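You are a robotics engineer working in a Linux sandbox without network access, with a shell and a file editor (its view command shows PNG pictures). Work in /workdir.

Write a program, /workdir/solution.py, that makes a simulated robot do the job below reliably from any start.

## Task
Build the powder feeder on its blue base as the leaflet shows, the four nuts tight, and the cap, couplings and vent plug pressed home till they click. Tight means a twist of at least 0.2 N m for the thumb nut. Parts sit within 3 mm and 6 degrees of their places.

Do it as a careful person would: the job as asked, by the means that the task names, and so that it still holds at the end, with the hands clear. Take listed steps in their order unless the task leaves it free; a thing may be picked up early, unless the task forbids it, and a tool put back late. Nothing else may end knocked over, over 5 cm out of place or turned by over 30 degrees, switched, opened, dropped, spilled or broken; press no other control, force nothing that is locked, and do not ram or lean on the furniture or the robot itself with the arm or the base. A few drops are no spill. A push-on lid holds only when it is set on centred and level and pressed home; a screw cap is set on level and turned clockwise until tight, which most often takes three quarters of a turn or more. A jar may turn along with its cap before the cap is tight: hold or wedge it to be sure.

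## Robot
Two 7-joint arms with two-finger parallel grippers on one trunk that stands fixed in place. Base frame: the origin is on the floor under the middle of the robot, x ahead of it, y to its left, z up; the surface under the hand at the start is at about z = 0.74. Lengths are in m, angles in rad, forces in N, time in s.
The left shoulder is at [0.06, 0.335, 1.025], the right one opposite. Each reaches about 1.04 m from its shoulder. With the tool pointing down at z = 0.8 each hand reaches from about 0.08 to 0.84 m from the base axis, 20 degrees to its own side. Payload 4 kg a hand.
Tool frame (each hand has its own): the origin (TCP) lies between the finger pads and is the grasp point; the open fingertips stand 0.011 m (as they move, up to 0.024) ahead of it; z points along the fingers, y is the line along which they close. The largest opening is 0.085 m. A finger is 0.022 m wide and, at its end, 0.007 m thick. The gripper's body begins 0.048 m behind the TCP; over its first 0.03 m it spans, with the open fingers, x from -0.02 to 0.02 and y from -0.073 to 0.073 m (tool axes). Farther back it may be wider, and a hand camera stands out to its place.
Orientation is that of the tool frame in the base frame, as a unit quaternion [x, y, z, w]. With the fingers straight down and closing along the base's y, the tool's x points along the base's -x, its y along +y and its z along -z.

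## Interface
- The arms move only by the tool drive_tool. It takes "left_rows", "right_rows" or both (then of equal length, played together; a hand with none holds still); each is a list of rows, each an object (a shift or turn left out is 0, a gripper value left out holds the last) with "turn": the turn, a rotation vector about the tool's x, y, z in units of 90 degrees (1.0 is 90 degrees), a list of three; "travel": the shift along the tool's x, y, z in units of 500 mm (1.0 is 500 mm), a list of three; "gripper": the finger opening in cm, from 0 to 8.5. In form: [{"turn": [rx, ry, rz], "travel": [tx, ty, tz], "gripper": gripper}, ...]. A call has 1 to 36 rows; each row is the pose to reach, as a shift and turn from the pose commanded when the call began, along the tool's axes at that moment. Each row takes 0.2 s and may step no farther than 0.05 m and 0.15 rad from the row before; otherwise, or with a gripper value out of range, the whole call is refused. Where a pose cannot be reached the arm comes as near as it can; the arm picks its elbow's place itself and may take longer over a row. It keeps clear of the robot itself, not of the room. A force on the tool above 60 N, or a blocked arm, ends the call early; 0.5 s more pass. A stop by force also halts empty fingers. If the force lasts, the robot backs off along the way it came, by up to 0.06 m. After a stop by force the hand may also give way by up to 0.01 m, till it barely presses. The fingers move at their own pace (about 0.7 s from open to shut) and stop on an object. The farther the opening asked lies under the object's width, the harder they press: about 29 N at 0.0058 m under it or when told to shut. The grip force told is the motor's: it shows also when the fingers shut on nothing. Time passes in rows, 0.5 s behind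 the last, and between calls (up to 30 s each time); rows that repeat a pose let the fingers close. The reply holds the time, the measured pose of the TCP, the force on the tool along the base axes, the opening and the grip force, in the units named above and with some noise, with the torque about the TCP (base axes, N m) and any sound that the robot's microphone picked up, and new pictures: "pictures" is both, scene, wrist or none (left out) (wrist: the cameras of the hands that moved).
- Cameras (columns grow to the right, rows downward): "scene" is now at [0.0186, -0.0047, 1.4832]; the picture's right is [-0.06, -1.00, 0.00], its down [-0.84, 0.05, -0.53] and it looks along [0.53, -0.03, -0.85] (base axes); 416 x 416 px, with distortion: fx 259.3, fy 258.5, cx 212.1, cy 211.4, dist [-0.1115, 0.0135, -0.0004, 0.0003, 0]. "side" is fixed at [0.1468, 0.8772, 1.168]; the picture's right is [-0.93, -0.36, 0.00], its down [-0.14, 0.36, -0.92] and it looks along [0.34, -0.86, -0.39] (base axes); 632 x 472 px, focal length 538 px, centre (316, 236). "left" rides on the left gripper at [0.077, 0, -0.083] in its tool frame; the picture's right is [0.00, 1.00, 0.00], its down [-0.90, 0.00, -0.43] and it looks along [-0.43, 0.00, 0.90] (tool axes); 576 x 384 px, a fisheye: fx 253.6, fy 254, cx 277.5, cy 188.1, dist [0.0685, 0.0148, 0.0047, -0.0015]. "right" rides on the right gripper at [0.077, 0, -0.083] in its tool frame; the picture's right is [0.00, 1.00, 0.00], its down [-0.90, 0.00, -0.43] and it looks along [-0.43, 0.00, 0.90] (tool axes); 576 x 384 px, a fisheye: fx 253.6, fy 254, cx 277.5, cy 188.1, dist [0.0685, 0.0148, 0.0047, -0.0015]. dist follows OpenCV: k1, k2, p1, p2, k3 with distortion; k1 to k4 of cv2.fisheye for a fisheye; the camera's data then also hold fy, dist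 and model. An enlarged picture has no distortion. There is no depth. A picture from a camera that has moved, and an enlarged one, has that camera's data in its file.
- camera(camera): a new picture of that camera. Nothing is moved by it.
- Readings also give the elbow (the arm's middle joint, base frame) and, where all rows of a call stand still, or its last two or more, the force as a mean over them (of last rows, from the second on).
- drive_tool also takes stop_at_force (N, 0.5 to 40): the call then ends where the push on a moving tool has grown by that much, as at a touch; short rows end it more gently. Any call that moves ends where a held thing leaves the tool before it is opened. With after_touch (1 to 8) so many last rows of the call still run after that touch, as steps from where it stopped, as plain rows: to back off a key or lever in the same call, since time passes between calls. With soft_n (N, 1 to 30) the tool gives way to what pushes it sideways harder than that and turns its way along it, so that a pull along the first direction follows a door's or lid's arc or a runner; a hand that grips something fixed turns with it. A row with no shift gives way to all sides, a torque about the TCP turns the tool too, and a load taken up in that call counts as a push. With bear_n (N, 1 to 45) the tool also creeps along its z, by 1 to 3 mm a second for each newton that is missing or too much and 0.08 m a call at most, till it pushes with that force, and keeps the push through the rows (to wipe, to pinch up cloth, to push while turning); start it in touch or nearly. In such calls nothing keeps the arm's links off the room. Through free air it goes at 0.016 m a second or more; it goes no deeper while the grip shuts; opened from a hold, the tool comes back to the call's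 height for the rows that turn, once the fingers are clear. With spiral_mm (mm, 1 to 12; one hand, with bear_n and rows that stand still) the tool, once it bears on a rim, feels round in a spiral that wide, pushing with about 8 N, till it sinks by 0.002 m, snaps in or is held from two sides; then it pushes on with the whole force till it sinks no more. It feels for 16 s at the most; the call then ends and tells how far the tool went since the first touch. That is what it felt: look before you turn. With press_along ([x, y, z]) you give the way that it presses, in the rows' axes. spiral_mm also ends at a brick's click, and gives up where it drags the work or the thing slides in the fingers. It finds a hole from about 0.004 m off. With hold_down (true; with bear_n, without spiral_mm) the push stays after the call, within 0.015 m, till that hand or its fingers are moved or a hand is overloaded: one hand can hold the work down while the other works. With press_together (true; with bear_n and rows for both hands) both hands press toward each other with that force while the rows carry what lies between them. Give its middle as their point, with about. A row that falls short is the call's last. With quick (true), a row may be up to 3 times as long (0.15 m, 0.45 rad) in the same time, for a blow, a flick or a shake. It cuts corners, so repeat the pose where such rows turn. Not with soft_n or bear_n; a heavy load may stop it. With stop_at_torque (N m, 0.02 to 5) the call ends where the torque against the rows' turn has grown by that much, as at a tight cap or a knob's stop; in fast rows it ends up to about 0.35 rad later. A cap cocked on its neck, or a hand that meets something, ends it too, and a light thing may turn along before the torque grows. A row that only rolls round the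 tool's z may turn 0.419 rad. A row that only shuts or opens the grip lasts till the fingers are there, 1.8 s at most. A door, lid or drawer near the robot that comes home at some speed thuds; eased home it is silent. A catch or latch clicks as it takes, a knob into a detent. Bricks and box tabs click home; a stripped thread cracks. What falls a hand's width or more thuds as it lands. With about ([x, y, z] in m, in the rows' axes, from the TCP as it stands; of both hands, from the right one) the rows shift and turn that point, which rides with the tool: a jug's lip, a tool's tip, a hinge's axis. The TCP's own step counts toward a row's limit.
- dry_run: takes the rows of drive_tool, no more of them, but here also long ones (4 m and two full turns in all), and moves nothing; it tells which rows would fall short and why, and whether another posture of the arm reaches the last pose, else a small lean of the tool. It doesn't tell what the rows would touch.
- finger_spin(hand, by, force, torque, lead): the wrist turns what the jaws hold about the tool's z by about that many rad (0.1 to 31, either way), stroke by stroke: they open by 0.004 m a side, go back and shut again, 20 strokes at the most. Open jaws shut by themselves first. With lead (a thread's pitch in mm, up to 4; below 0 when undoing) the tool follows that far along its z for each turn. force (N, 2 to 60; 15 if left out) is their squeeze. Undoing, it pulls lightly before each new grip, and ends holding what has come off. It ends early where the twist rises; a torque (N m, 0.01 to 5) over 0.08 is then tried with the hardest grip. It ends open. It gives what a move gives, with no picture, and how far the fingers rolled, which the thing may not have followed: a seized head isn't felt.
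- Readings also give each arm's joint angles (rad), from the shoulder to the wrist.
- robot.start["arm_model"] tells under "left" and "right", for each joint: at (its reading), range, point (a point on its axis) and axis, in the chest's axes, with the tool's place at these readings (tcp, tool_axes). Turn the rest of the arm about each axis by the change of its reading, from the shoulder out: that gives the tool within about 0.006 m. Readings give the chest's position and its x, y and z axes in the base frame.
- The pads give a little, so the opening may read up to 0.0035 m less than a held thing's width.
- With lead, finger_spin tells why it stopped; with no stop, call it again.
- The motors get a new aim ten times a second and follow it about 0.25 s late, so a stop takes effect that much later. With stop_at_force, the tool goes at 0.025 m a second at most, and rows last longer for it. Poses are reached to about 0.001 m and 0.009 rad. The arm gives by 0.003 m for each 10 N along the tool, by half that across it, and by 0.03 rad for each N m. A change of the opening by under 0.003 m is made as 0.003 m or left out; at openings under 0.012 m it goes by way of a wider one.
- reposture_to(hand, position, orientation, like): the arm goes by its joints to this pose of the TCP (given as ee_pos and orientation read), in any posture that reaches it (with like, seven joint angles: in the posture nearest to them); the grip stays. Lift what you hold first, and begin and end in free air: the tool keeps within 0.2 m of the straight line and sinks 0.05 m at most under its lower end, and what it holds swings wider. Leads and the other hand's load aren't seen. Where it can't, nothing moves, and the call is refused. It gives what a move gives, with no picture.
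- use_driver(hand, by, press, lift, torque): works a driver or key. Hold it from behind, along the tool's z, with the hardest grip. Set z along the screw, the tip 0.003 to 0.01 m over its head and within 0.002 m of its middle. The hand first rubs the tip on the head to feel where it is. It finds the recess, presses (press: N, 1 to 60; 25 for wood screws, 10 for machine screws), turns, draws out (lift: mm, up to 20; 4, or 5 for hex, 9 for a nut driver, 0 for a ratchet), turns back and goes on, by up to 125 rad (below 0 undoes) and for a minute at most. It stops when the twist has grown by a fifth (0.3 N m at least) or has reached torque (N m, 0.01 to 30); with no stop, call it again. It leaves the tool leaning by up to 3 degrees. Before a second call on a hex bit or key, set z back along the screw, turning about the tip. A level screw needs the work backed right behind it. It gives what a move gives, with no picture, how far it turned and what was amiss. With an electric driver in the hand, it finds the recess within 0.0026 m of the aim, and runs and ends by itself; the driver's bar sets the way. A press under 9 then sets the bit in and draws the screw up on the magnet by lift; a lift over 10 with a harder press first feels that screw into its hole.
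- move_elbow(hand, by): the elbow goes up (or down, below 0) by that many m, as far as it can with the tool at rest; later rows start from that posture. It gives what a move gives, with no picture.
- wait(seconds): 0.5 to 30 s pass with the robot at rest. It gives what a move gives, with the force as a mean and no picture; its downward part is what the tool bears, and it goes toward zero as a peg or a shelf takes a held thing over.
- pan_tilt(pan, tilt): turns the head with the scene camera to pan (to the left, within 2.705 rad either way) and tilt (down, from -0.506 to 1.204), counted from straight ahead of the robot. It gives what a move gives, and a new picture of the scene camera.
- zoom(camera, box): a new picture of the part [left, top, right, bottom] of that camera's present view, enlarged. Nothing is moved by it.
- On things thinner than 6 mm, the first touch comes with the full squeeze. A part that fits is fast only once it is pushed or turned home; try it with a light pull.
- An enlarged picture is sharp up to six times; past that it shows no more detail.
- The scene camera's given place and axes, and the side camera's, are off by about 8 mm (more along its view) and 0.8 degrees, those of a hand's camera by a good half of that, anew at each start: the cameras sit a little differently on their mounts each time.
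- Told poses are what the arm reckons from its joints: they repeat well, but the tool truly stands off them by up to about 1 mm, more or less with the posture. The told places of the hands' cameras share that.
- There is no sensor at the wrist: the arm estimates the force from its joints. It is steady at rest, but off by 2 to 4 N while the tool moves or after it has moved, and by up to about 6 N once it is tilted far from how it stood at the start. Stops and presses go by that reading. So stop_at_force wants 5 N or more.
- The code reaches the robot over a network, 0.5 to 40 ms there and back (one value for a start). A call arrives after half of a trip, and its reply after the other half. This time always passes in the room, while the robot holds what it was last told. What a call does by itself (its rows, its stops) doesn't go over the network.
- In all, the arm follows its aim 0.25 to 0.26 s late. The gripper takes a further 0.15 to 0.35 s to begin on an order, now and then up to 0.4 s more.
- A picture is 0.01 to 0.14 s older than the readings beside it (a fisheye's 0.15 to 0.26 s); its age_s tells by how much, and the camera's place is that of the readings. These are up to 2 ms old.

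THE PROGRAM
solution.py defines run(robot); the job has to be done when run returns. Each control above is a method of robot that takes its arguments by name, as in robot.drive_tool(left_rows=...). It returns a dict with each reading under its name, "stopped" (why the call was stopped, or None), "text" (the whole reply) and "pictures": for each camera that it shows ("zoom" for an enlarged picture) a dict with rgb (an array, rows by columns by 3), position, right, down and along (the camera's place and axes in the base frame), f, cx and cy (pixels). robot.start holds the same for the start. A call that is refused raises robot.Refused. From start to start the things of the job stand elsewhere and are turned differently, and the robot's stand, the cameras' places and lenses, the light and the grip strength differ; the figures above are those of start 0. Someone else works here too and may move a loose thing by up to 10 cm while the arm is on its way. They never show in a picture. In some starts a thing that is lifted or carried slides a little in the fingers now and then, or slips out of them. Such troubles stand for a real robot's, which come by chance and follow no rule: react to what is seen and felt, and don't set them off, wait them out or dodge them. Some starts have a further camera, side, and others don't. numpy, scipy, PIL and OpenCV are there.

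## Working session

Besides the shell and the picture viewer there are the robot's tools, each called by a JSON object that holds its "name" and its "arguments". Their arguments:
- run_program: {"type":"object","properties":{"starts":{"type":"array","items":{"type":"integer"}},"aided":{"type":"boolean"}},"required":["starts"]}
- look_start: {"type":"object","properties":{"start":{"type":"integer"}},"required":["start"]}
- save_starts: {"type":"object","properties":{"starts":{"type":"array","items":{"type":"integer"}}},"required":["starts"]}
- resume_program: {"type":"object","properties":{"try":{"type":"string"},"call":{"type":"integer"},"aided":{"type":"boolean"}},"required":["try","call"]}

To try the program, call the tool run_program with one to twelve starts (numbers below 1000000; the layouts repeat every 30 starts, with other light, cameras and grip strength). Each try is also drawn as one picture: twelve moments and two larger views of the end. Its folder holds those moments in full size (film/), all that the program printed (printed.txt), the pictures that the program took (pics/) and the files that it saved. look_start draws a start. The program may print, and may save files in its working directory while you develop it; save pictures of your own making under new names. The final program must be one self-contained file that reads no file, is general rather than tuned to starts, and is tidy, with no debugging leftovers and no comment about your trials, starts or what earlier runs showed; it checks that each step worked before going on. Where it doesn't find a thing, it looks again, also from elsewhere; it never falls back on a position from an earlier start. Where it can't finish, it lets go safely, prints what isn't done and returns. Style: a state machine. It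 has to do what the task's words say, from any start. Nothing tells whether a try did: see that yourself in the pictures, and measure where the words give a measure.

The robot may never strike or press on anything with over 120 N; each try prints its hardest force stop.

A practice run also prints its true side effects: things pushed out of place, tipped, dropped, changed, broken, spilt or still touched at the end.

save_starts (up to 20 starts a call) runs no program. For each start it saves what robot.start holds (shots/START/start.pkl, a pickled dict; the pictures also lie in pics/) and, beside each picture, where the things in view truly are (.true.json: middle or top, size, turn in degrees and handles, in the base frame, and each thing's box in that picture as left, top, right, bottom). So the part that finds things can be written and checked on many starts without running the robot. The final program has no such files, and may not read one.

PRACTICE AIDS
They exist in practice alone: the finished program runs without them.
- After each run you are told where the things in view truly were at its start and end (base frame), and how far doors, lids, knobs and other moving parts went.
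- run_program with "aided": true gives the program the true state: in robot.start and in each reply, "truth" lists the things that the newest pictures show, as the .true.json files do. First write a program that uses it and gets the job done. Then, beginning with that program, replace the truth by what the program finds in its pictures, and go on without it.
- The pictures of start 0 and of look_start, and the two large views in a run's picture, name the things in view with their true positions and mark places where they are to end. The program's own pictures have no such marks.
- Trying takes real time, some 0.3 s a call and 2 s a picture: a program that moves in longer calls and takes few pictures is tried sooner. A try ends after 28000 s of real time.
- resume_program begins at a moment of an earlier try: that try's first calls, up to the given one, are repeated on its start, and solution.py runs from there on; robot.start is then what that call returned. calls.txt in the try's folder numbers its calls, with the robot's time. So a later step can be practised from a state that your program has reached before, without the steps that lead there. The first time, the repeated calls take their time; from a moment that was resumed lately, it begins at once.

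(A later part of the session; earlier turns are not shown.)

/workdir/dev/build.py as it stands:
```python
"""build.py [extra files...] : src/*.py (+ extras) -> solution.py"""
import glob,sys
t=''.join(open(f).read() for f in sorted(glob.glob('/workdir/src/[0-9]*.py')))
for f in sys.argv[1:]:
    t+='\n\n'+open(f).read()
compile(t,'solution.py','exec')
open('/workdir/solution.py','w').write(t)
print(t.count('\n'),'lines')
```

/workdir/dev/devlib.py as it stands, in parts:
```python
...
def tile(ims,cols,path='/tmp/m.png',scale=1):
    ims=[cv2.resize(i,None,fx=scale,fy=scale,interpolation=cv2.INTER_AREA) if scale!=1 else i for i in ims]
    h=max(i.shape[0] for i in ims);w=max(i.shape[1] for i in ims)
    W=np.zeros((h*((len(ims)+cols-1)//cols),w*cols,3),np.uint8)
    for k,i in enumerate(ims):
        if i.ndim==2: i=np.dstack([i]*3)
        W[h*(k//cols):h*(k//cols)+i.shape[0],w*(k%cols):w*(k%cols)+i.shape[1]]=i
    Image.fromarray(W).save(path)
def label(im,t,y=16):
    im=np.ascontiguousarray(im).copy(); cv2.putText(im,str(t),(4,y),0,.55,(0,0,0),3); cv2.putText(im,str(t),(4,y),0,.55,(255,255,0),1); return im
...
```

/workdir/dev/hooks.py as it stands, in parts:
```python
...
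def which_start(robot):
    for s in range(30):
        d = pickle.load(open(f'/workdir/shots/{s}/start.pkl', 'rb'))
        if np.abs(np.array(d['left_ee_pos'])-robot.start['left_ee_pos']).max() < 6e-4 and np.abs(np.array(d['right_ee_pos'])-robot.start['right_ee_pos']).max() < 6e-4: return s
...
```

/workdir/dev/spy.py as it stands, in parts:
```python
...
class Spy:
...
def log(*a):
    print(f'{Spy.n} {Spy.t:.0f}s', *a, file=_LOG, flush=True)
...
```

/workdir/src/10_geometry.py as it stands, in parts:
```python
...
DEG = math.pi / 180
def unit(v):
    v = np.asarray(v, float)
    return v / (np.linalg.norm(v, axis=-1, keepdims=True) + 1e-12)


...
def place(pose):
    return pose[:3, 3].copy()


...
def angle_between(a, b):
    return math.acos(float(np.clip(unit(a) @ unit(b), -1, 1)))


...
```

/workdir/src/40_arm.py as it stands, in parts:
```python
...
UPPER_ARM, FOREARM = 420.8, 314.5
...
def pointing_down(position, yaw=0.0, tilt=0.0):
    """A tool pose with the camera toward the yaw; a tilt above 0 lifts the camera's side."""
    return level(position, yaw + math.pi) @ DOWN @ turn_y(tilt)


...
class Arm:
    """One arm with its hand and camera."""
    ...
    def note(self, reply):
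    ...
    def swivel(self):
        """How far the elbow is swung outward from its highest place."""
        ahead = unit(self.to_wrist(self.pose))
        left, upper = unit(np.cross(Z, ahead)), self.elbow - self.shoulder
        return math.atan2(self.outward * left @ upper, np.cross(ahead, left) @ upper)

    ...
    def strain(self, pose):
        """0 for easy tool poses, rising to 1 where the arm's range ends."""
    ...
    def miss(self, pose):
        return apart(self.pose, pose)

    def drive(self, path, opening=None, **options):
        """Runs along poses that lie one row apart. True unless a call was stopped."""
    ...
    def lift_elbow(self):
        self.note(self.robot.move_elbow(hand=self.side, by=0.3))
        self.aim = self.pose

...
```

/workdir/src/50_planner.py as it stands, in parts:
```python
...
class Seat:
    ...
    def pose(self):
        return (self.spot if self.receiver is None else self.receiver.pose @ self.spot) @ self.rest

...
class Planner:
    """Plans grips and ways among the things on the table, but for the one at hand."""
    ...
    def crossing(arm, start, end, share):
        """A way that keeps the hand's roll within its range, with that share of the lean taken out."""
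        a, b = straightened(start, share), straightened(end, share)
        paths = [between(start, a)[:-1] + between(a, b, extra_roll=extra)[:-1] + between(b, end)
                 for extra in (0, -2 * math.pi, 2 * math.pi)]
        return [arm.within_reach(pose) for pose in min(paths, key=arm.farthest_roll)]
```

```bash
cd /workdir && grep -A40 -m1 '>> yellow' runs/017_start11/log.txt | cut -c1-200 | head -24; ls runs/017_start11/*.jpg | head; grep found runs/017_start11/log.txt | grep -E 'nut|coupl|vent' | head -9; grep -A150 -m1 '>> funnel' runs/017_start12/log.txt | grep -v truth | cut -c1-190 | head -105
```

```text
72 60s >> yellow coupling r PARK rack c6.3 hc0.8 w16 | d343 t-45 s0.35 room 10 | d507 t45 s0.76 room 25
72 60s INSPECT yellow coupling cpu 37 swivel 13 -22
73 93s   drive l n10  [ 299.5  559.8 1060.3] F [ 0.4 -2.1 -0.6] w85.2 g0 j [1.74 1.33 0.23] 
74 97s   drive r n20  [ 375.2 -332.2  862.6] F [-1.5 -1.   0.9] w29.9 g0 j [2.22 0.68 0.77] 
76 98s  inspect yellow coupling sup 0.52 [ 381.71 -357.28  747.27] z-axis[-9.76 56.46] yaw -80.1 eye 180
76 98s !!! SETBACK INSPECT yellow coupling the yellow coupling is not where it was
76 98s RECOVER yellow coupling cpu 38 swivel 2 -22
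77 100s   drive r n3  [ 375.1 -332.4  892.7] F [-0.7  0.5 -1.5] w29.9 g0 j [2.2  0.77 0.83] 
77 100s CHOOSE yellow coupling cpu 38 swivel 2 -20
77 100s SEARCH yellow coupling cpu 38 swivel 2 -20
78 104s   drive r n16  [ 337.8 -337.1 1050. ] F [-0.1 -0.7 -1.6] w85.2 g0 j [ 2.01  1.15 -0.26] 
83 105s  found yellow coupling 0.73 [ 377.91 -339.97  747.97] lean 90 yaw 106
83 105s CHOOSE yellow coupling cpu 39 swivel 2 16
83 105s >> yellow coupling r PARK rack c6.2 hc0.8 w16 | d342 t-45 s0.36 room 10 | d507 t45 s0.76 room 25
83 105s INSPECT yellow coupling cpu 40 swivel 2 16
84 111s   drive r n16  [ 377.  -335.1  862.8] F [-0.4  0.2  1.9] w30.4 g0 j [2.22 0.68 0.77] 
86 112s  inspect yellow coupling sup 0.53 [ 382.03 -356.45  747.89] z-axis[-12.66  55.88] yaw 102.7 eye 177
86 112s !!! SETBACK INSPECT yellow coupling the yellow coupling is not where it was
86 112s RECOVER yellow coupling cpu 41 swivel 2 -22
87 114s   drive r n3  [ 376.9 -335.2  893.8] F [-1.1 -0.7 -1.4] w30.4 g0 j [2.2  0.77 0.83] 
87 114s CHOOSE yellow coupling cpu 41 swivel 2 -21
87 114s SEARCH yellow coupling cpu 41 swivel 2 -21
88 118s   drive r n16  [ 339.1 -339.3 1050.1] F [-0.5 -0.7  0.1] w84.8 g0 j [ 2.    1.16 -0.25] 
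93 119s  found yellow coupling 0.74 [ 377.96 -339.88  747.97] lean 90 yaw 106
runs/017_start11/d_0001_76_inspect_yellowcoupling.jpg
runs/017_start11/d_0002_86_inspect_yellowcoupling.jpg
runs/017_start11/d_0003_96_inspect_yellowcoupling.jpg
runs/017_start11/d_0004_106_inspect_yellowcoupling.jpg
runs/017_start11/d_0005_116_inspect_yellowcoupling.jpg
runs/017_start11/d_0006_126_inspect_yellowcoupling.jpg
runs/017_start11/d_0007_136_inspect_yellowcoupling.jpg
runs/017_start11/d_0008_146_inspect_yellowcoupling.jpg
runs/017_start11/d_0009_156_inspect_yellowcoupling.jpg
72 60s  found green coupling 0.66 [ 481.6  -501.8   747.97] lean 90 yaw -36
72 60s  found yellow coupling 0.54 [ 376.76 -336.87  747.97] lean 90 yaw 106
72 60s  found nut 0.85 [335.51 -65.66 747.5 ] lean 0 yaw -0
72 60s  found nut 0.84 [ 307.8  -174.65  747.5 ] lean 0 yaw -0
72 60s  found nut 0.78 [ 304.05 -384.54  747.5 ] lean 0 yaw -0
72 60s  found vent plug 0.66 [ 290.4  -234.54  748.94] lean 90 yaw 170
72 60s  found nut 0.79 [337.22 -66.99 753.47] lean 0 yaw 0
83 105s  found yellow coupling 0.73 [ 377.91 -339.97  747.97] lean 90 yaw 106
93 119s  found yellow coupling 0.74 [ 377.96 -339.88  747.97] lean 90 yaw 106
97 76s >> funnel l SET  c0.3 hc0.1 w58 | d666 t-18 s0.08 room 25 | d366 t-18 s0.16 room 25
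97 76s INSPECT funnel cpu 34 swivel 15 13
98 110s   drive l n14  [528.8  17.2 875.4] F [-0.2  0.9  2. ] w72.5 g0 j [1.03 1.55 0.51] 
100 111s  inspect funnel sup 0.79 [527.2  -33.31 744.37] z-axis[0. 0.] yaw -90.0 eye 193
100 111s PICK funnel cpu 34 swivel 33 13
101 112s   drive l n2  [527.4 -37.4 836.5] F [-1.4 -0.2  0.7] w72.5 g0 j [0.86 1.57 0.5 ] 
103 113s  confirm funnel sup 0.70 [527.34 -33.4  744.7 ] z-axis[0. 0.] yaw -90.0 eye 182
104 116s   drive l n4 {'stop_at_force': 10.0} [527.3 -37.2 825.8] F [-1.1 -0.8  1.7] w72.5 g0 j [0.87 1.55 0.5 ] 
105 118s   drive l n7 {'stop_at_force': 10.0} [526.6 -36.9 806. ] F [-0.8 -0.3  0.8] w72.5 g0 j [0.9  1.52 0.48] 
105 118s  sink left -0.6 xy [-0.74  0.03] rot [ 0.05 -0.06  0.35]
106 119s   drive l n1  [527.  -37.4 806.6] F [-1.4 -0.2  0.5] w58.0 g32 j [0.89 1.52 0.48] 
108 120s  load [-0.41 -0.02  0.04] [-0.07  0.   -0.31]
109 122s   drive l n3  [526.4 -37.4 841.4] F [0.1 0.2 0.2] w58.0 g32 j [0.87 1.58 0.5 ] 
109 122s ALIGN funnel cpu 34 swivel 34 13
110 128s   drive l n28  [289.  338.8 873.2] F [-0.2  1.   0. ] w58.0 g32 j [ 2.27  0.82 -0.64] 
113 129s  align cover sup 0.77 [314.65 355.11 740.25] z-axis[0. 0.] yaw 3.7 eye 204
114 131s   drive l n9  [316.8 385.4 848. ] F [-0.9  0.4 -0.1] w58.0 g32 j [ 2.09  0.93 -0.13] 
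116 132s  measure_load funnel sup 0.50 [312.82 384.98 786.12] z-axis[0.55 0.35] yaw 4.0 eye 159
116 132s  measure_load funnel sup 0.53 [311.72 384.87 785.68] z-axis[0.85 0.38] yaw 4.0 eye 160
116 132s  load [-0.08  0.   -0.01] [-0.   -0.52  0.  ]
118 132s  confirm cover sup 0.72 [314.65 355.27 740.25] z-axis[0. 0.] yaw 3.8 eye 197
118 132s INSERT funnel cpu 35 swivel 11 13
119 134s   drive l n3 {'stop_at_force': 10.0} [316.1 385.5 840.9] F [-0.5  0.1  0.2] w58.0 g32 j [ 2.11  0.89 -0.14] 
120 135s   drive l n1 {'stop_at_force': 10.0} [316.3 385.5 837.5] F [-0.6  0.2 -0.3] w58.0 g32 j [ 2.11  0.88 -0.14] 
121 136s   drive l n1 {'stop_at_force': 10.0} [316.5 385.4 835.2] F [-0.5  0.5 -0.1] w58.0 g31 j [ 2.11  0.87 -0.15] 
122 137s   drive l n7 {'stop_at_force': 10.0} [316.2 385.7 815.9] F [0.4 0.  0.6] w58.0 g31 j [ 2.13  0.81 -0.18] 
122 137s  sink left -0.1 xy [0.07 0.28] rot [ 0.16  0.   -0.29]
122 137s RELEASE funnel cpu 35 swivel 11 13
123 138s   drive l n1  [316.2 385.7 815.9] F [ 0.2 -0.2  0.9] w72.5 g0 j [ 2.13  0.81 -0.17] 
124 140s   drive l n3  [315.6 385.4 846.3] F [-0.8  0.1 -0.2] w72.5 g0 j [ 2.11  0.9  -0.13] 
124 140s VERIFY funnel cpu 35 swivel 11 13
126 141s  verify funnel sup 0.71 [312.79 385.58 752.84] z-axis[0.08 0.04] yaw 3.8 eye 183
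126 141s CHOOSE stirrer cpu 36 swivel 11 13
126 141s >> stirrer l SET  c0.3 hc0.1 w12 | d605 t-18 s0.12 room 25 | d375 t-18 s0.08 room 25
126 141s INSPECT stirrer cpu 36 swivel 11 13
127 144s   drive l n15  [ 234.4 -127.8  877.3] F [-1.3  0.7 -0.1] w26.0 g0 j [ 1.36  1.24 -1.01] 
129 146s  inspect stirrer sup 0.92 [ 283.94 -142.12  739.56] z-axis[0. 0.] yaw -15.0 eye 200
129 146s PICK stirrer cpu 36 swivel 24 13
130 146s   drive l n2  [ 289.1 -144.1  852.3] F [-1.6  0.3 -0.1] w26.0 g0 j [ 1.2   1.3  -0.93] 
132 148s  confirm stirrer sup 0.87 [ 283.91 -142.08  739.54] z-axis[0. 0.] yaw -15.0 eye 200
133 149s   drive l n4 {'stop_at_force': 10.0} [ 289.2 -143.7  842. ] F [-0.6 -0.3  0.9] w26.0 g0 j [ 1.22  1.28 -0.93] 
134 151s   drive l n6 {'stop_at_force': 10.0} [ 289.4 -143.4  824.7] F [-0.2 -0.3  1.8] w26.0 g0 j [ 1.23  1.24 -0.93] 
134 151s  sink left 0.6 xy [ 0.61 -0.01] rot [-0.09 -0.21 -0.09]
135 152s   drive l n1  [ 289.3 -143.5  824.7] F [ 0.1 -0.2  1.5] w12.0 g32 j [ 1.23  1.24 -0.92] 
137 153s  load [-0.25 -0.18  0.57] [ 0.08  0.21 -0.42]
138 154s   drive l n3  [ 289.1 -143.6  859. ] F [-0.7  1.8 -0.5] w12.0 g32 j [ 1.2   1.32 -0.92] 
138 154s ALIGN stirrer cpu 36 swivel 25 13
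139 158s   drive l n14  [287.2 339.4 911.9] F [-2.4  0.   0.2] w12.0 g32 j [ 2.22  0.98 -0.62] 
141 158s  align funnel sup 0.76 [313.1  385.34 753.01] z-axis[0. 0.] yaw 3.8 eye 220
142 161s   drive l n9  [318.6 385.4 907.3] F [-0.9 -0.5 -0.7] w12.0 g32 j [ 2.01  1.11 -0.02] 
144 162s  measure_load stirrer sup 0.73 [313.33 385.22 822.64] z-axis[-0.07  0.24] yaw 3.6 eye 177
144 162s  measure_load stirrer sup 0.74 [313.68 385.26 823.11] z-axis[0.17 0.25] yaw 3.6 eye 177
144 162s  load [-0.11 -0.03 -0.02] [-0.  -0.1 -0. ]
145 162s  confirm funnel sup 0.59 [313.13 385.45 753.3 ] z-axis[0. 0.] yaw 3.8 eye 236
145 162s INSERT stirrer cpu 37 swivel 7 13
146 163s   drive l n3 {'stop_at_force': 10.0} [319.4 386.1 901.6] F [-0.7 -0.1 -0.2] w12.0 g32 j [ 2.02  1.09 -0.02] 
147 164s   drive l n2 {'stop_at_force': 10.0} [318.4 385.9 898.2] F [-0.7  0.7  0.4] w12.0 g32 j [ 2.02  1.08 -0.04] 
148 165s   drive l n1 {'stop_at_force': 10.0} [318.5 386.1 895.3] F [-1.2  0.8  0.1] w12.0 g32 j [ 2.03  1.07 -0.04] 
149 169s   drive l n19 {'stop_at_force': 10.0} [319.  385.7 843.9] F [-1.  -0.1  9.7] w12.0 g32 j [ 2.09  0.91 -0.08] 
149 169s  sink left 2.6 xy [ 0.14 -0.19] rot [ 0.18 -0.19  0.08]
151 170s  measure_load stirrer sup 0.54 [313.01 385.52 758.8 ] z-axis[ 0.14 -0.11] yaw 3.6 eye 177
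151 170s  measure_load stirrer sup 0.53 [312.9  385.53 758.66] z-axis[ 0.06 -0.12] yaw 3.6 eye 177
151 170s  load [ 0.1  -0.08 -0.  ] [-0.01  0.09 -0.  ]
152 172s   drive l n2 {'stop_at_force': 10.0} [319.  385.6 843.6] F [-0.1 -0.6  0.7] w12.0 g32 j [ 2.09  0.91 -0.08] stopped in row 2 (left hand): the force on the tool changed by as much as
152 172s  sink left 2.3 xy [ 0.09 -0.2 ] rot [0.17 0.01 0.08]
153 189s   drive l n12 {'bear_n': 12, 'press_along': [0.312, -0.001, 0.95], 'spiral_mm': 3} [318.  384.6 842.2] F [2.9 1.2 8.7] w11.5 g32 j [ 2.1   0.89 -0.07] the left tool went since the f
153 189s RELEASE stirrer cpu 37 swivel 8 13
154 190s   drive l n1  [318.  384.5 842.3] F [-0.4  0.7  1.1] w26.0 g0 j [ 2.1   0.89 -0.07] 
155 192s   drive l n3  [315.4 384.7 870.5] F [-2.1  0.6  1.1] w26.0 g0 j [ 2.07  0.99 -0.04] 
155 192s VERIFY stirrer cpu 37 swivel 7 13
157 192s  verify stirrer sup 0.31 [313.16 385.47 758.31] z-axis[-0.16 -0.23] yaw 3.8 eye 197
158 195s   drive l n9  [288.8 340.1 894.9] F [0.2 1.2 0. ] w26.0 g0 j [ 2.25  0.91 -0.59] 
160 196s  verify stirrer sup 0.35 [313.14 385.32 759.04] z-axis[-0.01 -0.13] yaw 3.8 eye 197
160 196s !!! SETBACK VERIFY stirrer the stirrer does not sit in its place
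160 196s RECOVER stirrer cpu 37 swivel 2 13
161 197s   drive l n3  [288.6 339.8 924.9] F [-0.2  0.5 -0.1] w26.0 g0 j [ 2.2   1.02 -0.62] 
161 197s CHOOSE stirrer cpu 37 swivel 1 13
161 197s SEARCH stirrer cpu 37 swivel 1 13
162 200s   drive l n10  [ 274.3  386.  1050.3] F [-0.2  0.6  0.3] w85.3 g0 j [2.12 1.2  0.4 ] 
168 209s   drive l n3  [ 290.8  314.7 1049.5] F [-1.6  0.9  0.1] w85.3 g0 j [2.1  1.18 0.12] 
173 210s  found stirrer 0.80 [313.77 383.19 798.24] lean 0 yaw 0
173 210s CHOOSE stirrer cpu 52 swivel -12 13
173 210s >> stirrer l SET  c0.3 hc0.1 w12 | d376 t-18 s0.07 room 25 | d375 t-18 s0.08 room 25
173 210s INSPECT stirrer cpu 52 swivel -12 13
174 219s   drive l n5  [261.1 384.6 900.1] F [0.1 1.3 0.9] w26.0 g0 j [2.19 1.02 0.07] 
176 220s  inspect stirrer sup 0.89 [313.84 384.19 760.12] z-axis[0. 0.] yaw 0.0 eye 202
176 220s PICK stirrer cpu 52 swivel 4 13
177 221s   drive l n2  [319.4 384.2 872.8] F [-0.6 -0.6  0.2] w26.0 g0 j [2.06 1.   0.  ] 
179 222s  confirm stirrer sup 0.75 [313.73 384.17 759.71] z-axis[0. 0.] yaw 0.0 eye 200
180 223s   drive l n4 {'stop_at_force': 10.0} [318.9 384.  862.7] F [-0.2 -0.9 -0.5] w26.0 g0 j [ 2.08  0.96 -0.  ] 
181 225s   drive l n7 {'stop_at_force': 10.0} [318.8 384.1 844.3] F [-0.7  0.5  0.7] w26.0 g0 j [ 2.09  0.9  -0.02] 
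181 225s  sink left 0.0 xy [ 0.01 -0.07] rot [ 0.05 -0.19  0.34]
182 226s   drive l n1  [318.8 384.1 844.3] F [-0.9  0.6  1.1] w12.0 g31 j [ 2.09  0.9  -0.02] 
184 228s  load [ 0.49 -0.24 -0.27] [0.16 0.24 0.16]
185 229s   drive l n3  [318.8 384.1 879.7] F [-0.4  0.1  0.2] w12.0 g32 j [2.05 1.02 0.01] 
185 229s ALIGN stirrer cpu 52 swivel 6 13
186 232s   drive l n14  [289.1 339.5 910.5] F [-1.1  0.9  0. ] w12.0 g32 j [ 2.22  0.98 -0.61] 
188 233s  align funnel sup 0.75 [313.48 383.78 752.93] z-axis[0. 0.] yaw 3.8 eye 220
189 236s   drive l n9  [318.5 383.9 907.1] F [-0.1  1.1 -1.1] w12.0 g32 j [ 2.02  1.11 -0.02] 
191 237s  measure_load stirrer sup 0.73 [313.63 383.62 823.12] z-axis[ 0.28 -0.  ] yaw 3.9 eye 176
191 237s  measure_load stirrer sup 0.74 [313.33 383.59 822.85] z-axis[ 0.24 -0.  ] yaw 3.9 eye 177
191 237s  load [-0.21  0.06  0.01] [ 0.05 -0.5  -0.  ]
192 237s  confirm funnel sup 0.64 [313.48 384.04 753.54] z-axis[0. 0.] yaw 3.8 eye 235
192 237s INSERT stirrer cpu 53 swivel 6 13
193 238s   drive l n3 {'stop_at_force': 10.0} [318.1 384.3 900.7] F [-0.8  1.9 -0.3] w12.0 g31 j [ 2.03  1.09 -0.02] 
```

```bash
cd /workdir && ls runs/017_start12/*.jpg | head -20; grep 'truth stirrer' runs/017_start12/log.txt | awk '$7<800' | head -20; python - <<'E'
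exec(open('/workdir/dev/devlib.py').read())
fs=sorted(glob.glob('runs/017_start12/d_*.jpg'))[3:14]+sorted(glob.glob('runs/017_start11/d_*.jpg'))[:1]
ims=[]
for f in fs:
    im=np.array(Image.open(f)); ims.append(label(im[:,-576:],f.split('/')[-1][2:-4]))
tile(ims,4,scale=.66)
E
```

```text
runs/017_start12/d_0001_100_inspect_funnel.jpg
runs/017_start12/d_0002_103_confirm_funnel.jpg
runs/017_start12/d_0003_113_align_cover.jpg
runs/017_start12/d_0004_116_measure_load_funnel.jpg
runs/017_start12/d_0005_116_measure_load_funnel.jpg
runs/017_start12/d_0006_118_confirm_cover.jpg
runs/017_start12/d_0007_126_verify_funnel.jpg
runs/017_start12/d_0008_129_inspect_stirrer.jpg
runs/017_start12/d_0009_132_confirm_stirrer.jpg
runs/017_start12/d_0010_141_align_funnel.jpg
runs/017_start12/d_0011_144_measure_load_stirrer.jpg
runs/017_start12/d_0012_144_measure_load_stirrer.jpg
runs/017_start12/d_0013_145_confirm_funnel.jpg
runs/017_start12/d_0014_151_measure_load_stirrer.jpg
runs/017_start12/d_0015_151_measure_load_stirrer.jpg
runs/017_start12/d_0016_157_verify_stirrer.jpg
runs/017_start12/d_0017_160_verify_stirrer.jpg
runs/017_start12/d_0018_176_inspect_stirrer.jpg
runs/017_start12/d_0019_179_confirm_stirrer.jpg
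runs/017_start12/d_0020_188_align_funnel.jpg
138 154s    truth stirrer cone [ 284. -142.  811.   54.    0.]
139 158s    truth stirrer cone [285. 335. 864. 133.   0.]
142 161s    truth stirrer cone [313. 385. 859.  73.   0.]
146 163s    truth stirrer cone [314. 385. 854.  73.   0.]
147 164s    truth stirrer cone [313. 385. 850.  73.   0.]
148 165s    truth stirrer cone [313. 386. 847.  73.   0.]
149 169s    truth stirrer cone [314. 385. 796.  73.   0.]
153 189s    truth stirrer cone [313. 384. 796.  84.   1.]
185 229s    truth stirrer cone [313. 384. 831.  84.   0.]
186 232s    truth stirrer cone [286. 335. 862. 148.   0.]
189 236s    truth stirrer cone [313. 384. 859.  88.   0.]
193 238s    truth stirrer cone [313. 384. 852.  88.   0.]
194 239s    truth stirrer cone [313. 384. 850.  88.   0.]
195 240s    truth stirrer cone [313. 384. 847.  88.   1.]
196 244s    truth stirrer cone [313. 384. 796.  88.   1.]
200 264s    truth stirrer cone [314. 383. 796.  86.   0.]
220 282s    truth stirrer cone [314. 383. 831.  86.   0.]
221 286s    truth stirrer cone [287. 334. 864. 146.   1.]
224 289s    truth stirrer cone [314. 382. 859.  86.   0.]
228 291s    truth stirrer cone [314. 383. 853.  86.   0.]
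```

View /tmp/m.png

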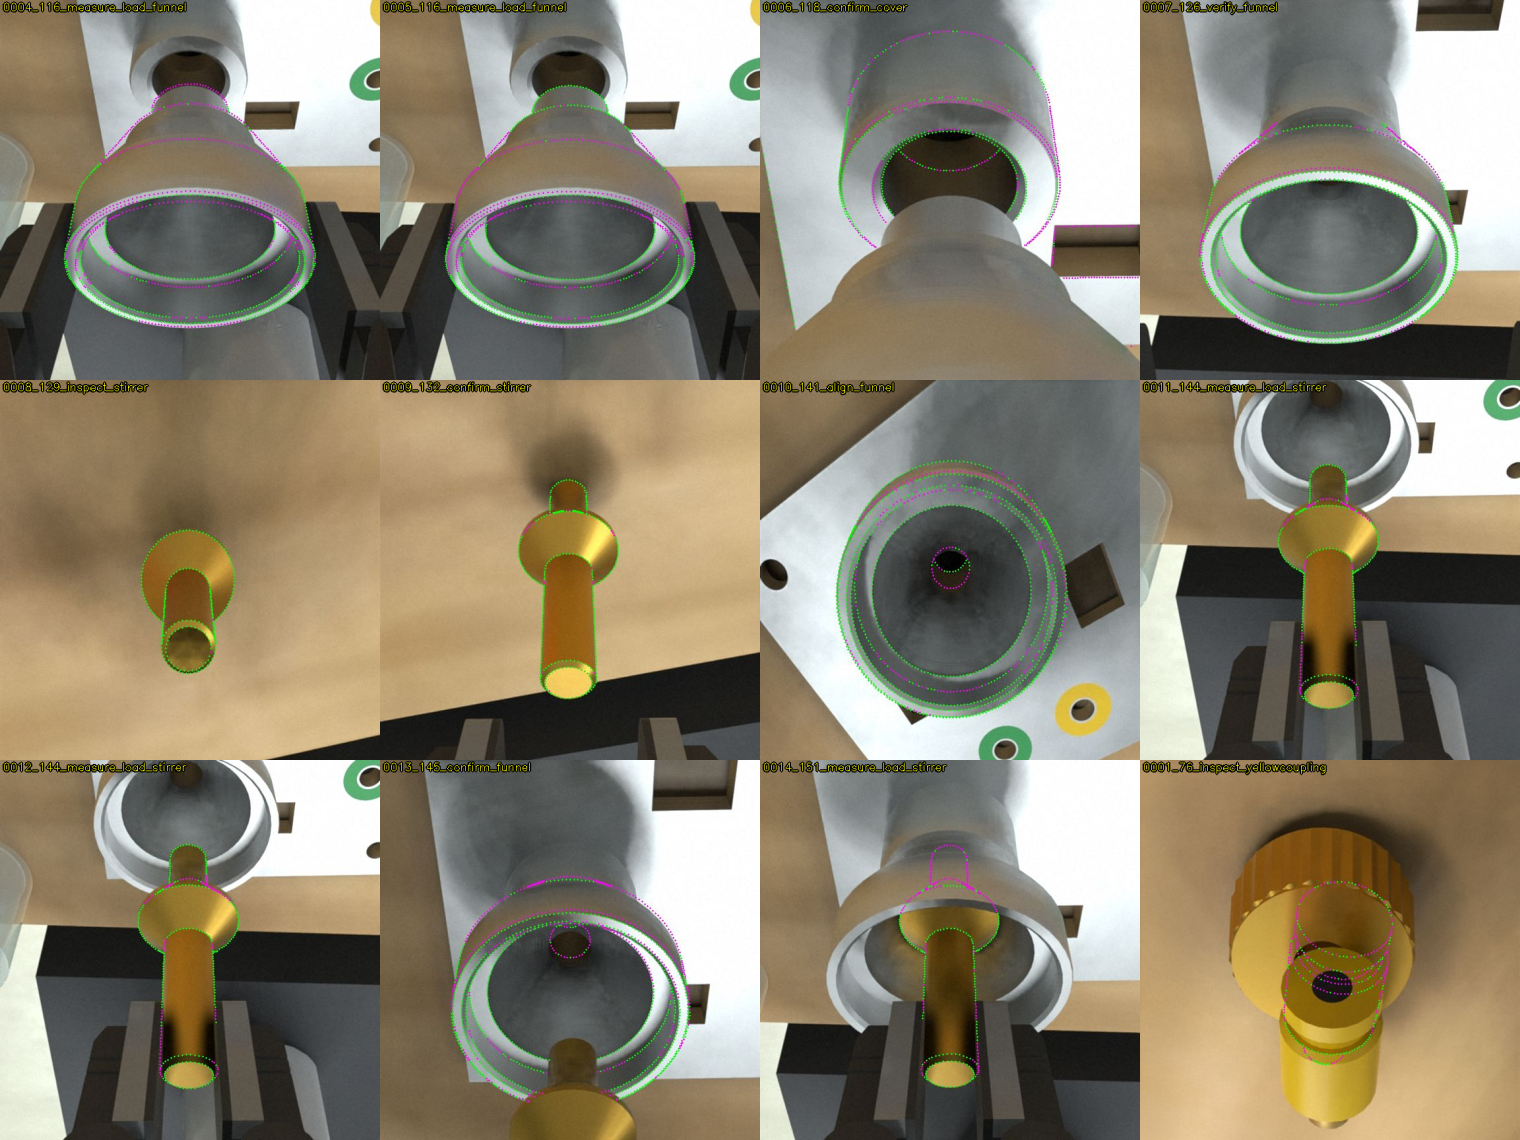

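```bash
cd /workdir && f() { grep -A$3 -m1 "$2" runs/017_start$1/log.txt | grep -v truth | grep -vE '^[0-9]+ [0-9]+s   drive . n[0-9]+ +(\{.stop_at_force.: 10.0\} )?\[[^]]*\] F \[[^]]*\] w[0-9.]+ g[0-9]+ j \[[^]]*\] $' | grep -vE '^[0-9]+ [0-9]+s [A-Z]+ ' | cut -c1-$4; }; f 3 '>> yellow' 400 200
```

```text
114 100s >> yellow coupling r PARK rack c4.9 hc0.8 w16 | d639 t-45 s0.00 room 10 | d569 t45 s0.54 room 25
118 137s  inspect yellow coupling sup 0.95 [ 575.21 -482.99  748.19] z-axis[ -0.08 -57.3 ] yaw 89.9 eye 178
121 140s  confirm yellow coupling sup 0.91 [ 575.26 -482.77  748.01] z-axis[ -0.04 -57.3 ] yaw 89.7 eye 153
123 144s  sink left -0.4 xy [-0.04  0.01] rot [-0.03  0.19 -0.03]
126 146s  load [ 0.19  0.02 -1.18] [ 0.05 -0.14 -0.19]
132 154s  align rack sup 0.85 [ 655.05 -311.68  740.59] z-axis[0. 0.] yaw -0.0 eye 267
133 158s   move_ r n0 {'hand': 'right', 'by': 0.3} [ 587.1 -511.   788.6] F [-0.4  0.9 -2.8] w16.1 g39 j [1.19 1.25 2.27] right hand out of reach, approached as far as the arm can: row 1
136 161s  measure_load yellow coupling sup 0.90 [ 622.33 -379.62  777.85] z-axis[ 0.07 -0.13] yaw -104.7 eye 145
136 161s  measure_load yellow coupling sup 0.92 [ 623.58 -374.93  777.12] z-axis[-2.25 -8.83] yaw -104.8 eye 147
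136 161s  load [ 0.03 -0.01 -0.01] [0.   0.04 0.  ]
138 161s  confirm rack sup 0.88 [ 655.02 -311.46  740.48] z-axis[0. 0.] yaw 0.0 eye 205
142 165s  sink left -1.4 xy [0.89 0.19] rot [ 0.12 -0.34 -0.31]
144 168s >> yellow coupling r CLICK  c0.0 hc0.0 w16 | d567 t0 s0.00 room 25 | d590 t0 s0.00 room 25
147 172s  inspect yellow coupling sup 0.84 [ 622.95 -379.59  755.59] z-axis[0. 0.] yaw -165.0 eye 180
150 174s  confirm yellow coupling sup 0.95 [ 622.86 -379.38  755.42] z-axis[0. 0.] yaw -165.0 eye 168
152 177s  sink left 0.3 xy [ 0.34 -0.32] rot [0.   0.   0.19]
155 180s  load [ 0.12 -0.05  0.2 ] [-0.06  0.12 -0.29]
160 186s  align cover sup 0.88 [492.57 129.31 740.33] z-axis[0. 0.] yaw -83.9 eye 182
163 189s  measure_load yellow coupling sup 0.85 [451.18 108.2  764.15] z-axis[0.41 0.59] yaw -114.2 eye 140
163 189s  measure_load yellow coupling sup 0.91 [450.95 107.69 763.05] z-axis[0.2  0.13] yaw -114.2 eye 142
163 189s  load [0.11 0.03 0.02] [ 0.   -0.94 -0.  ]
165 189s  confirm cover sup 0.86 [492.52 129.32 740.43] z-axis[0. 0.] yaw -83.8 eye 149
169 194s   drive r n4 {'stop_at_force': 10.0} [450.7 107.4 784. ] F [ 0.7  1.1 -0.9] w15.5 g39 j [1.31 0.92 0.44] stopped in row 4 (right hand): the force on the tool changed by as much as was asked; 
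169 194s  sink left 6.6 xy [0.35 0.4 ] rot [ 0.11 -0.02  0.27]
171 195s  measure_load yellow coupling sup 0.82 [450.71 108.29 747.96] z-axis[ 0.29 -0.05] yaw -114.2 eye 140
171 195s  measure_load yellow coupling sup 0.88 [450.33 107.41 746.53] z-axis[ 0.19 -0.25] yaw -114.2 eye 142
171 195s  load [0.   0.   0.01] [0.   0.02 0.  ]
172 196s  sink left 6.4 xy [0.35 0.29] rot [ 0.25  0.22 -0.3 ]
173 213s   drive r n12 {'bear_n': 12, 'press_along': [-0.018, 0.005, 1.0], 'spiral_mm': 3} [451.8 109.5 782.9] F [-2.1 -0.2  8.3] w15.5 g39 j [1.3  0.92 0.44] the right tool went since the first touch
174 216s   drive r n12 {'bear_n': 22, 'press_along': [-0.014, 0.003, 1.0]} [452.6 110.4 778. ] F [-5.4 -3.4 22. ] w15.5 g39 j [1.31 0.91 0.43] heard: snap
178 220s  verify yellow coupling sup 0.52 [450.77 107.7  739.27] z-axis[ 0.8  -0.14] yaw -113.8 eye 163
178 220s >> green coupling r PARK  c7.1 hc0.0 w16 | d688 t10 s0.38 room 14 | d672 t10 s0.16 room 12
181 240s  inspect green coupling sup 0.94 [ 753.19 -314.39  747.51] z-axis[ 11.58 -56.11] yaw 100.7 eye 165
182 242s   move_ r n0 {'hand': 'right', 'by': 0.3} [ 740.2 -238.2  819.1] F [1.5 1.5 0.7] w30.4 g0 j [ 0.69  1.32 -1.59] right hand out of reach, approached as far as the arm can: row 1
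185 244s  confirm green coupling sup 0.94 [ 753.21 -314.24  748.15] z-axis[ 11.82 -56.06] yaw -77.6 eye 161
187 248s  sink left -0.1 xy [ 0.06 -0.5 ] rot [-0.14 -0.15 -0.08]
190 250s  load [-0.2  -0.07  0.37] [-0.15 -0.27  0.17]
195 260s  measure_load green coupling sup 0.85 [495.14 215.9  764.8 ] z-axis[-0.03 57.3 ] yaw -76.7 eye 138
195 260s  measure_load green coupling sup 0.84 [495.14 215.79 764.52] z-axis[-0.03 57.3 ] yaw -50.5 eye 138
195 260s  load [-0.09 -0.01  0.01] [-0.   -0.16  0.  ]
199 264s  sink left 0.1 xy [0.33 0.01] rot [0.09 0.04 0.19]
201 267s >> green coupling l PARK rack c4.2 hc0.8 w16 | d456 t-45 s0.15 room 10 | d673 t45 s0.23 room 19
205 279s  inspect green coupling sup 0.96 [496.7  214.64 747.82] z-axis[ 0.35 57.29] yaw -90.3 eye 177
208 281s  confirm green coupling sup 0.96 [496.75 215.18 748.41] z-axis[ 0.29 57.29] yaw -90.1 eye 159
210 284s  sink left -0.5 xy [-0.12 -0.22] rot [ 0.04  0.02 -0.04]
213 286s  load [ 0.46  0.36 -1.18] [-0.55 -0.04 -0.3 ]
219 296s  align rack sup 0.88 [ 653.45 -312.43  740.09] z-axis[0. 0.] yaw -0.1 eye 388
222 301s  measure_load green coupling sup 0.88 [ 620.87 -272.11  778.33] z-axis[ 0.24 -0.57] yaw 89.9 eye 152
222 301s  measure_load green coupling sup 0.91 [ 620.88 -277.76  778.12] z-axis[ 0.23 10.3 ] yaw 89.8 eye 153
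222 301s  load [ 0.23 -0.06  0.03] [-0.01 -0.5   0.  ]
224 301s  confirm rack sup 0.56 [ 653.48 -312.4   740.11] z-axis[0. 0.] yaw -0.1 eye 201
228 305s  sink left -0.6 xy [0.29 0.1 ] rot [-0.17 -0.18 -0.08]
230 308s >> green coupling r CLICK  c0.1 hc0.0 w16 | d567 t0 s0.00 room 16 | d614 t0 s0.00 room 14
235 320s  inspect green coupling sup 0.85 [ 622.38 -271.94  755.56] z-axis[0. 0.] yaw 14.9 eye 178
238 322s  confirm green coupling sup 0.95 [ 622.39 -271.87  755.19] z-axis[0. 0.] yaw 14.9 eye 168
240 326s  sink left -0.3 xy [-0.09 -0.13] rot [-0.1  -0.13 -0.04]
243 329s  load [ 0.46 -0.05 -0.17] [ 0.05  0.14 -0.05]
248 336s  align cover sup 0.87 [494.51 130.68 740.21] z-axis[0. 0.] yaw -85.0 eye 181
251 338s  measure_load green coupling sup 0.81 [450.08 143.93 764.06] z-axis[-0.11  0.34] yaw 79.7 eye 140
251 338s  measure_load green coupling sup 0.82 [450.05 143.72 763.89] z-axis[-0.09  0.48] yaw 79.7 eye 140
251 338s  load [-0.18  0.01  0.  ] [ 0.   -0.31  0.  ]
253 338s  confirm cover sup 0.79 [494.6  130.72 740.28] z-axis[0. 0.] yaw -85.1 eye 169
257 343s   drive r n4 {'stop_at_force': 10.0} [449.2 143.5 784.1] F [-0.2  2.6  1.8] w16.1 g39 j [1.16 1.03 0.27] stopped in row 4 (right hand): the force on the tool changed by as much as was asked; 
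257 343s  sink left 7.2 xy [-0.05  0.  ] rot [-0.24  0.18 -0.47]
259 344s  measure_load green coupling sup 0.80 [449.18 143.96 748.61] z-axis[-0.14 -0.07] yaw 80.2 eye 140
259 344s  measure_load green coupling sup 0.81 [449.19 144.04 748.72] z-axis[-0.14 -0.05] yaw 80.2 eye 140
259 344s  load [-0.04  0.02  0.  ] [-0.   -0.07  0.  ]
260 346s  sink left 5.3 xy [ 0.26 -0.1 ] rot [0.24 0.07 0.1 ]
261 348s   drive r n12 {'bear_n': 22, 'press_along': [-0.005, 0.003, 1.0]} [449.6 143.9 777. ] F [-5.3 -3.  22.9] w16.1 g39 j [1.16 1.02 0.27] heard: snap
265 353s  verify green coupling sup 0.95 [449.28 143.77 741.18] z-axis[0.4  0.34] yaw 79.9 eye 159
```

```bash
cd /workdir && cat > dev/lg.sh <<'E'
#!/bin/bash
# lg.sh run start pattern nlines [width]: condensed log
grep -A$4 -m1 -- "$3" /workdir/runs/$(printf %03d $1)_start$2/log.txt | grep -v "${NOT:- truth }" | grep -vE '^[0-9]+ [0-9]+s   drive . n[0-9]+ +(\{.stop_at_force.: 10.0\} )?\[[^]]*\] F \[[^]]*\] w[0-9.]+ g[0-9]+ j \[[^]]*\] $' | grep -vE '^[0-9]+ [0-9]+s [A-Z]+ ' | grep -v ' move_ ' | sed -e "s/{'stop_at_force': 10.0}/sf/; s/the force on the tool changed by as much as was asked.*/FORCE/; s/  */ /g" | cut -c1-${5:-190}
E
chmod +x dev/lg.sh; dev/lg.sh 17 14 '>> nut' 200 330; dev/lg.sh 17 7 '>> nut' 200 330 | tail -12;  dev/lg.sh 17 5 '>> black' 200
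```

```text
158 179s >> nut l RUN_DOWN c3.4 hc0.0 w28 | d562 t0 s0.00 room 25 | d728 t0 s0.95 room 12
161 183s inspect nut sup 0.86 [466.09 -50.04 740.41] z-axis[0. 0.] yaw -60.0 eye 172
164 185s confirm nut sup 0.80 [466.07 -50.05 739.69] z-axis[0. 0.] yaw -60.0 eye 167
166 188s sink left -0.5 xy [0.43 0.05] rot [-0.11 -0.2 -0.1 ]
169 191s load [-0.37 0.07 0.01] [0.1 0.14 0.11]
174 196s align base sup 0.48 [644.19 75.18 739.31] z-axis[0. 0.] yaw 96.1 eye 283
177 198s measure_load nut sup 0.78 [701.42 27.97 859.9 ] z-axis[-0.21 0.1 ] yaw -23.8 eye 145
177 198s measure_load nut sup 0.83 [699.67 28.76 858.16] z-axis[ 1.39 -0.61] yaw -23.8 eye 148
177 198s load [ 0.03 0. -0. ] [-0.01 0.26 -0. ]
179 198s confirm base sup 0.55 [643.96 75.53 738.89] z-axis[0. 0.] yaw 96.1 eye 286
183 203s sink left 7.9 xy [0.4 0.07] rot [ 0.13 0.04 -0.03]
186 206s measure_nut nut sup 0.53 [703.19 27.33 838.66] z-axis[0. 0.] yaw -23.9 eye 144
187 206s sink left 0.3 xy [ 0.13 -0.04] rot [-0.07 -0.34 -0.14]
188 270s finge l n0 {'hand': 'left', 'by': 20.0, 'lead': 1.25, 'force': 15, 'torque': 0.2} [703.6 27.9 861.9] F [-0.4 0.6 -0.8] w41.7 g0 j [0.35 1.57 2.71] fingers rolled: 15.359 | strokes: 6
190 271s measure_nut nut sup 0.68 [703.75 27.44 837.54] z-axis[0. 0.] yaw -23.9 eye 142
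191 272s sink left -0.4 xy [-0.17 -0.54] rot [ 0.11 -0. 0.11]
192 332s finge l n0 {'hand': 'left', 'by': 20.0, 'lead': 1.25, 'force': 15, 'torque': 0.2} [703.1 28.8 863.9] F [-2.8 -0.5 -0.9] w41.7 g0 j [0.35 1.57 2.74] fingers rolled: 12.566 | strokes: 5
194 333s measure_nut nut sup 0.70 [704.12 27.51 834.41] z-axis[0. 0.] yaw -23.9 eye 147
195 334s sink left 0.4 xy [-0.87 -1.04] rot [ 0.13 0.34 -0. ]
196 410s finge l n0 {'hand': 'left', 'by': 14.166067439912647, 'lead': 1.25, 'force': 15, 'torque': 0.2} [703.9 28. 861.4] F [ 0. 0.4 -0.5] w40.8 g0 j [ 0.28 1.62 -0.65] fingers rolled: 10.873 | strokes: 7 | stopped: the twist at the wrist rose to the torque asked for
198 411s measure_nut nut sup 0.51 [702.9 27.08 830.92] z-axis[0. 0.] yaw -23.9 eye 148
201 413s verify nut sup 0.82 [703.48 27.45 831.52] z-axis[-0.44 0.21] yaw -23.9 eye 166
161 188s sink left 7.1 xy [-0.37 0.12] rot [ 0.03 -0.05 0.14]
164 190s measure_nut nut sup 0.81 [382. -93.99 838.86] z-axis[0. 0.] yaw -61.2 eye 135
165 191s sink left 0.0 xy [-0.01 -0.17] rot [ 0.2 -0.12 -0. ]
166 254s finge l n0 {'hand': 'left', 'by': 20.0, 'lead': 1.25, 'force': 15, 'torque': 0.2} [382.7 -95.2 864.4] F [0.2 0.7 0.2] w41.7 g0 j [1.44 1.22 2.87] fingers rolled: 15.882 | strokes: 6
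168 255s measure_nut nut sup 0.63 [381.79 -94.01 836.88] z-axis[0. 0.] yaw -61.2 eye 134
169 256s sink left -0.6 xy [-0.41 -0.47] rot [0.16 0.03 0. ]
170 315s finge l n0 {'hand': 'left', 'by': 20.0, 'lead': 1.25, 'force': 15, 'torque': 0.2} [381.9 -94.3 860.7] F [ 3.6 -0.3 1.6] w41.7 g0 j [1.45 1.19 2.88] fingers rolled: 12.566 | strokes: 5
172 316s measure_nut nut sup 0.61 [381.79 -93.92 834.31] z-axis[0. 0.] yaw -61.2 eye 134
173 317s sink left 0.4 xy [-0.01 0.43] rot [ 0.04 0.25 -0. ]
174 362s finge l n0 {'hand': 'left', 'by': 8.149926896487933, 'lead': 1.25, 'force': 15, 'torque': 0.2} [382.4 -94.5 861.2] F [1. 1.1 1.4] w41.7 g0 j [1.45 1.09 1.77] fingers rolled: 8.151 | strokes: 4
176 363s measure_nut nut sup 0.72 [381.64 -94.25 832.77] z-axis[0. 0.] yaw -61.2 eye 135
179 366s verify nut sup 0.84 [382.4 -94.52 831.59] z-axis[0.06 0.26] yaw -61.2 eye 159
168 177s >> black shoe l SET c0.5 hc0.0 w22 | d661 t0 s0.08 room 25 | d623 t0 s0.00 room 8
172 184s inspect black shoe sup 1.00 [ 484.91 -160.83 739.1 ] z-axis[0. 0.] yaw 3.7 eye 193
175 186s confirm black shoe sup 0.82 [ 484.71 -160.82 739.34] z-axis[0. 0.] yaw 3.7 eye 194
177 190s sink left -0.8 xy [-0.11 0.22] rot [-0.01 0.16 -0.19]
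180 192s load [ 0.09 -0.28 0.44] [-0.02 -0.03 1.22]
185 197s align cover sup 0.82 [610.92 113.76 821.82] z-axis[0. 0.] yaw -91.6 eye 210
188 200s measure_load black shoe sup 0.80 [605.49 77.65 846.41] z-axis[0.54 0.02] yaw 88.2 eye 172
188 200s measure_load black shoe sup 0.81 [605.08 77.65 845.76] z-axis[ 0.47 -0. ] yaw 88.2 eye 173
188 200s load [-0.17 -0.01 0. ] [-0. -0.51 -0.11]
190 200s confirm cover sup 0.81 [610.91 113.82 821.87] z-axis[0. 0.] yaw -91.5 eye 196
194 206s sink left 0.5 xy [0.01 0.38] rot [-0.02 -0.09 0.16]
198 210s verify black shoe sup 0.90 [605.88 77.94 791.12] z-axis[ 0.33 -0.11] yaw 89.4 eye 197
198 210s >> white shoe l SET c1.4 hc0.1 w28 | d663 t18 s0.02 room 14 | d574 t18 s0.00 room 6
201 214s inspect white shoe sup 0.60 [738.45 54.49 739.38] z-axis[0. 0.] yaw 12.9 eye 222
204 219s confirm white shoe sup 0.77 [737.99 54.48 740.24] z-axis[0. 0.] yaw 11.2 eye 205
206 222s sink left -0.3 xy [ 0.18 -0.24] rot [ 0.18 0.17 -0.01]
209 224s load [-0.23 0.06 -0.01] [-0.17 -0.18 -0.28]
214 232s align cover sup 0.80 [610.71 113.69 821.03] z-axis[0. 0.] yaw -91.6 eye 189
218 238s measure_load white shoe sup 0.69 [607.46 149.94 844.44] z-axis[ 0.11 -0.35] yaw -91.8 eye 180
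218 238s measure_load white shoe sup 0.70 [607.46 149.96 844.49] z-axis[ 0.11 -0.4 ] yaw -91.8 eye 180
218 238s load [-0.27 -0.07 -0.02] [ 0.01 -0.33 0.25]
220 238s confirm cover sup 0.87 [610.86 113.73 821.29] z-axis[0. 0.] yaw -91.6 eye 198
224 245s sink left 1.7 xy [0.07 0.26] rot [0.01 0.13 0.08]
228 248s verify white shoe sup 0.78 [607.86 149.71 791.73] z-axis[-0.22 0.24] yaw -92.0 eye 206
```

```bash
cd /workdir
cat > dev/exp4_run.py <<'E'
def ik(arm, pose, swivel):
    axis, to_wrist = pose[:3, 2], arm.to_wrist(pose)
    distance = np.linalg.norm(to_wrist); ahead = to_wrist / distance
    along = (UPPER_ARM ** 2 - FOREARM ** 2 + distance ** 2) / (2 * distance)
    left = unit(np.cross(Z, ahead))
    up = math.cos(swivel) * np.cross(ahead, left) + math.sin(swivel) * arm.outward * left
    elbow = along * ahead + math.sqrt(UPPER_ARM ** 2 - along ** 2) * up
    u, f = unit(elbow), unit(to_wrist - elbow)
    links = [Z, u, f, axis]; hinges = [Y] + [unit(np.cross(a, b)) for a, b in zip(links, links[1:])] + [-pose[:3, 1]]
    q = []
    for k in range(4):
        q.append(arm.outward * math.atan2(np.cross(hinges[k], hinges[k+1]) @ links[k], hinges[k] @ hinges[k+1]))
        if k < 3: q.append(angle_between(links[k], links[k+1]))
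    q[0] *= -1
    return np.array(q)
def run(robot):
    start = which_start(robot); rec = []; rng = np.random.default_rng(start)
    class R:
        def __init__(s): s.start = robot.start; s.Refused = robot.Refused
        def __getattr__(s, n):
            def call(**kw):
                r = getattr(robot, n)(**kw); rec.append((n, kw, {k: v for k, v in r.items() if k != 'pictures'})); Spy.t = r.get('time', Spy.t); Spy.n += 1
                h = kw.get('hand') or ('left' if 'left_rows' in kw else 'right')
                log(n[:6], h[0], np.array(r[h+'_joint angles']), 1000*np.array(r[h+'_ee_pos']), ' | '.join(l for l in r['text'].split('\n') if l and not l.startswith(('time', 'left_', 'right_', 'chest', 'head pan', 'left joints', 'right joints')))[:200])
                return r
            return call
    rb = R(); arms = [Arm(rb, s) for s in ('left', 'right')]
    def repost(a, pose, sw):
        q = ik(a, pose, sw); log('like', q)
        try: a.note(rb.reposture_to(hand=a.side, position=(place(pose)/1000).tolist(), orientation=Rotation.from_matrix(pose[:3, :3]).as_quat().tolist(), like=q.tolist()))
        except robot.Refused as e: log('refused', e)
        a.aim = a.pose; log('swivel %.0f miss %.1f' % (a.swivel()/DEG, a.miss(pose)))
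    for a in arms:
        log('ik check', ik(a, a.pose, a.swivel()), np.array(robot.start[a.side+'_joint angles']))
        repost(a, pointing_down((420, a.outward*600, 1030), a.outward*30*DEG), 20*DEG)
    a = arms[start % 2]
    for k in range(14):
        while True:
            p = pointing_down((rng.uniform(280, 620), a.outward*rng.uniform(-150, 450), rng.uniform(960, 1010)), rng.uniform(-2.5, 2.5), rng.choice([0, 0, -18, 18, 30, -30])*DEG)
            if a.strain(p) < .8: break
        a.drive(Planner.crossing(a, a.pose, p, 0)); log('swivel %.0f miss %.1f' % (a.swivel()/DEG, a.miss(p)))
        if k in (4, 10): a.lift_elbow(); log('swivel %.0f miss %.1f' % (a.swivel()/DEG, a.miss(p)))
        if k == 7: a.note(rb.move_elbow(hand=a.side, by=-0.02)); log('swivel %.0f miss %.1f' % (a.swivel()/DEG, a.miss(p)))
        if k in (12, 13): repost(a, p, 15*DEG)
    pickle.dump((({k: v for k, v in robot.start.items() if k != 'pictures'}), rec), open('rec.pkl', 'wb'))
E
python dev/build.py dev/spy.py dev/hooks.py dev/exp4_run.py
```

```text
2414 lines
```

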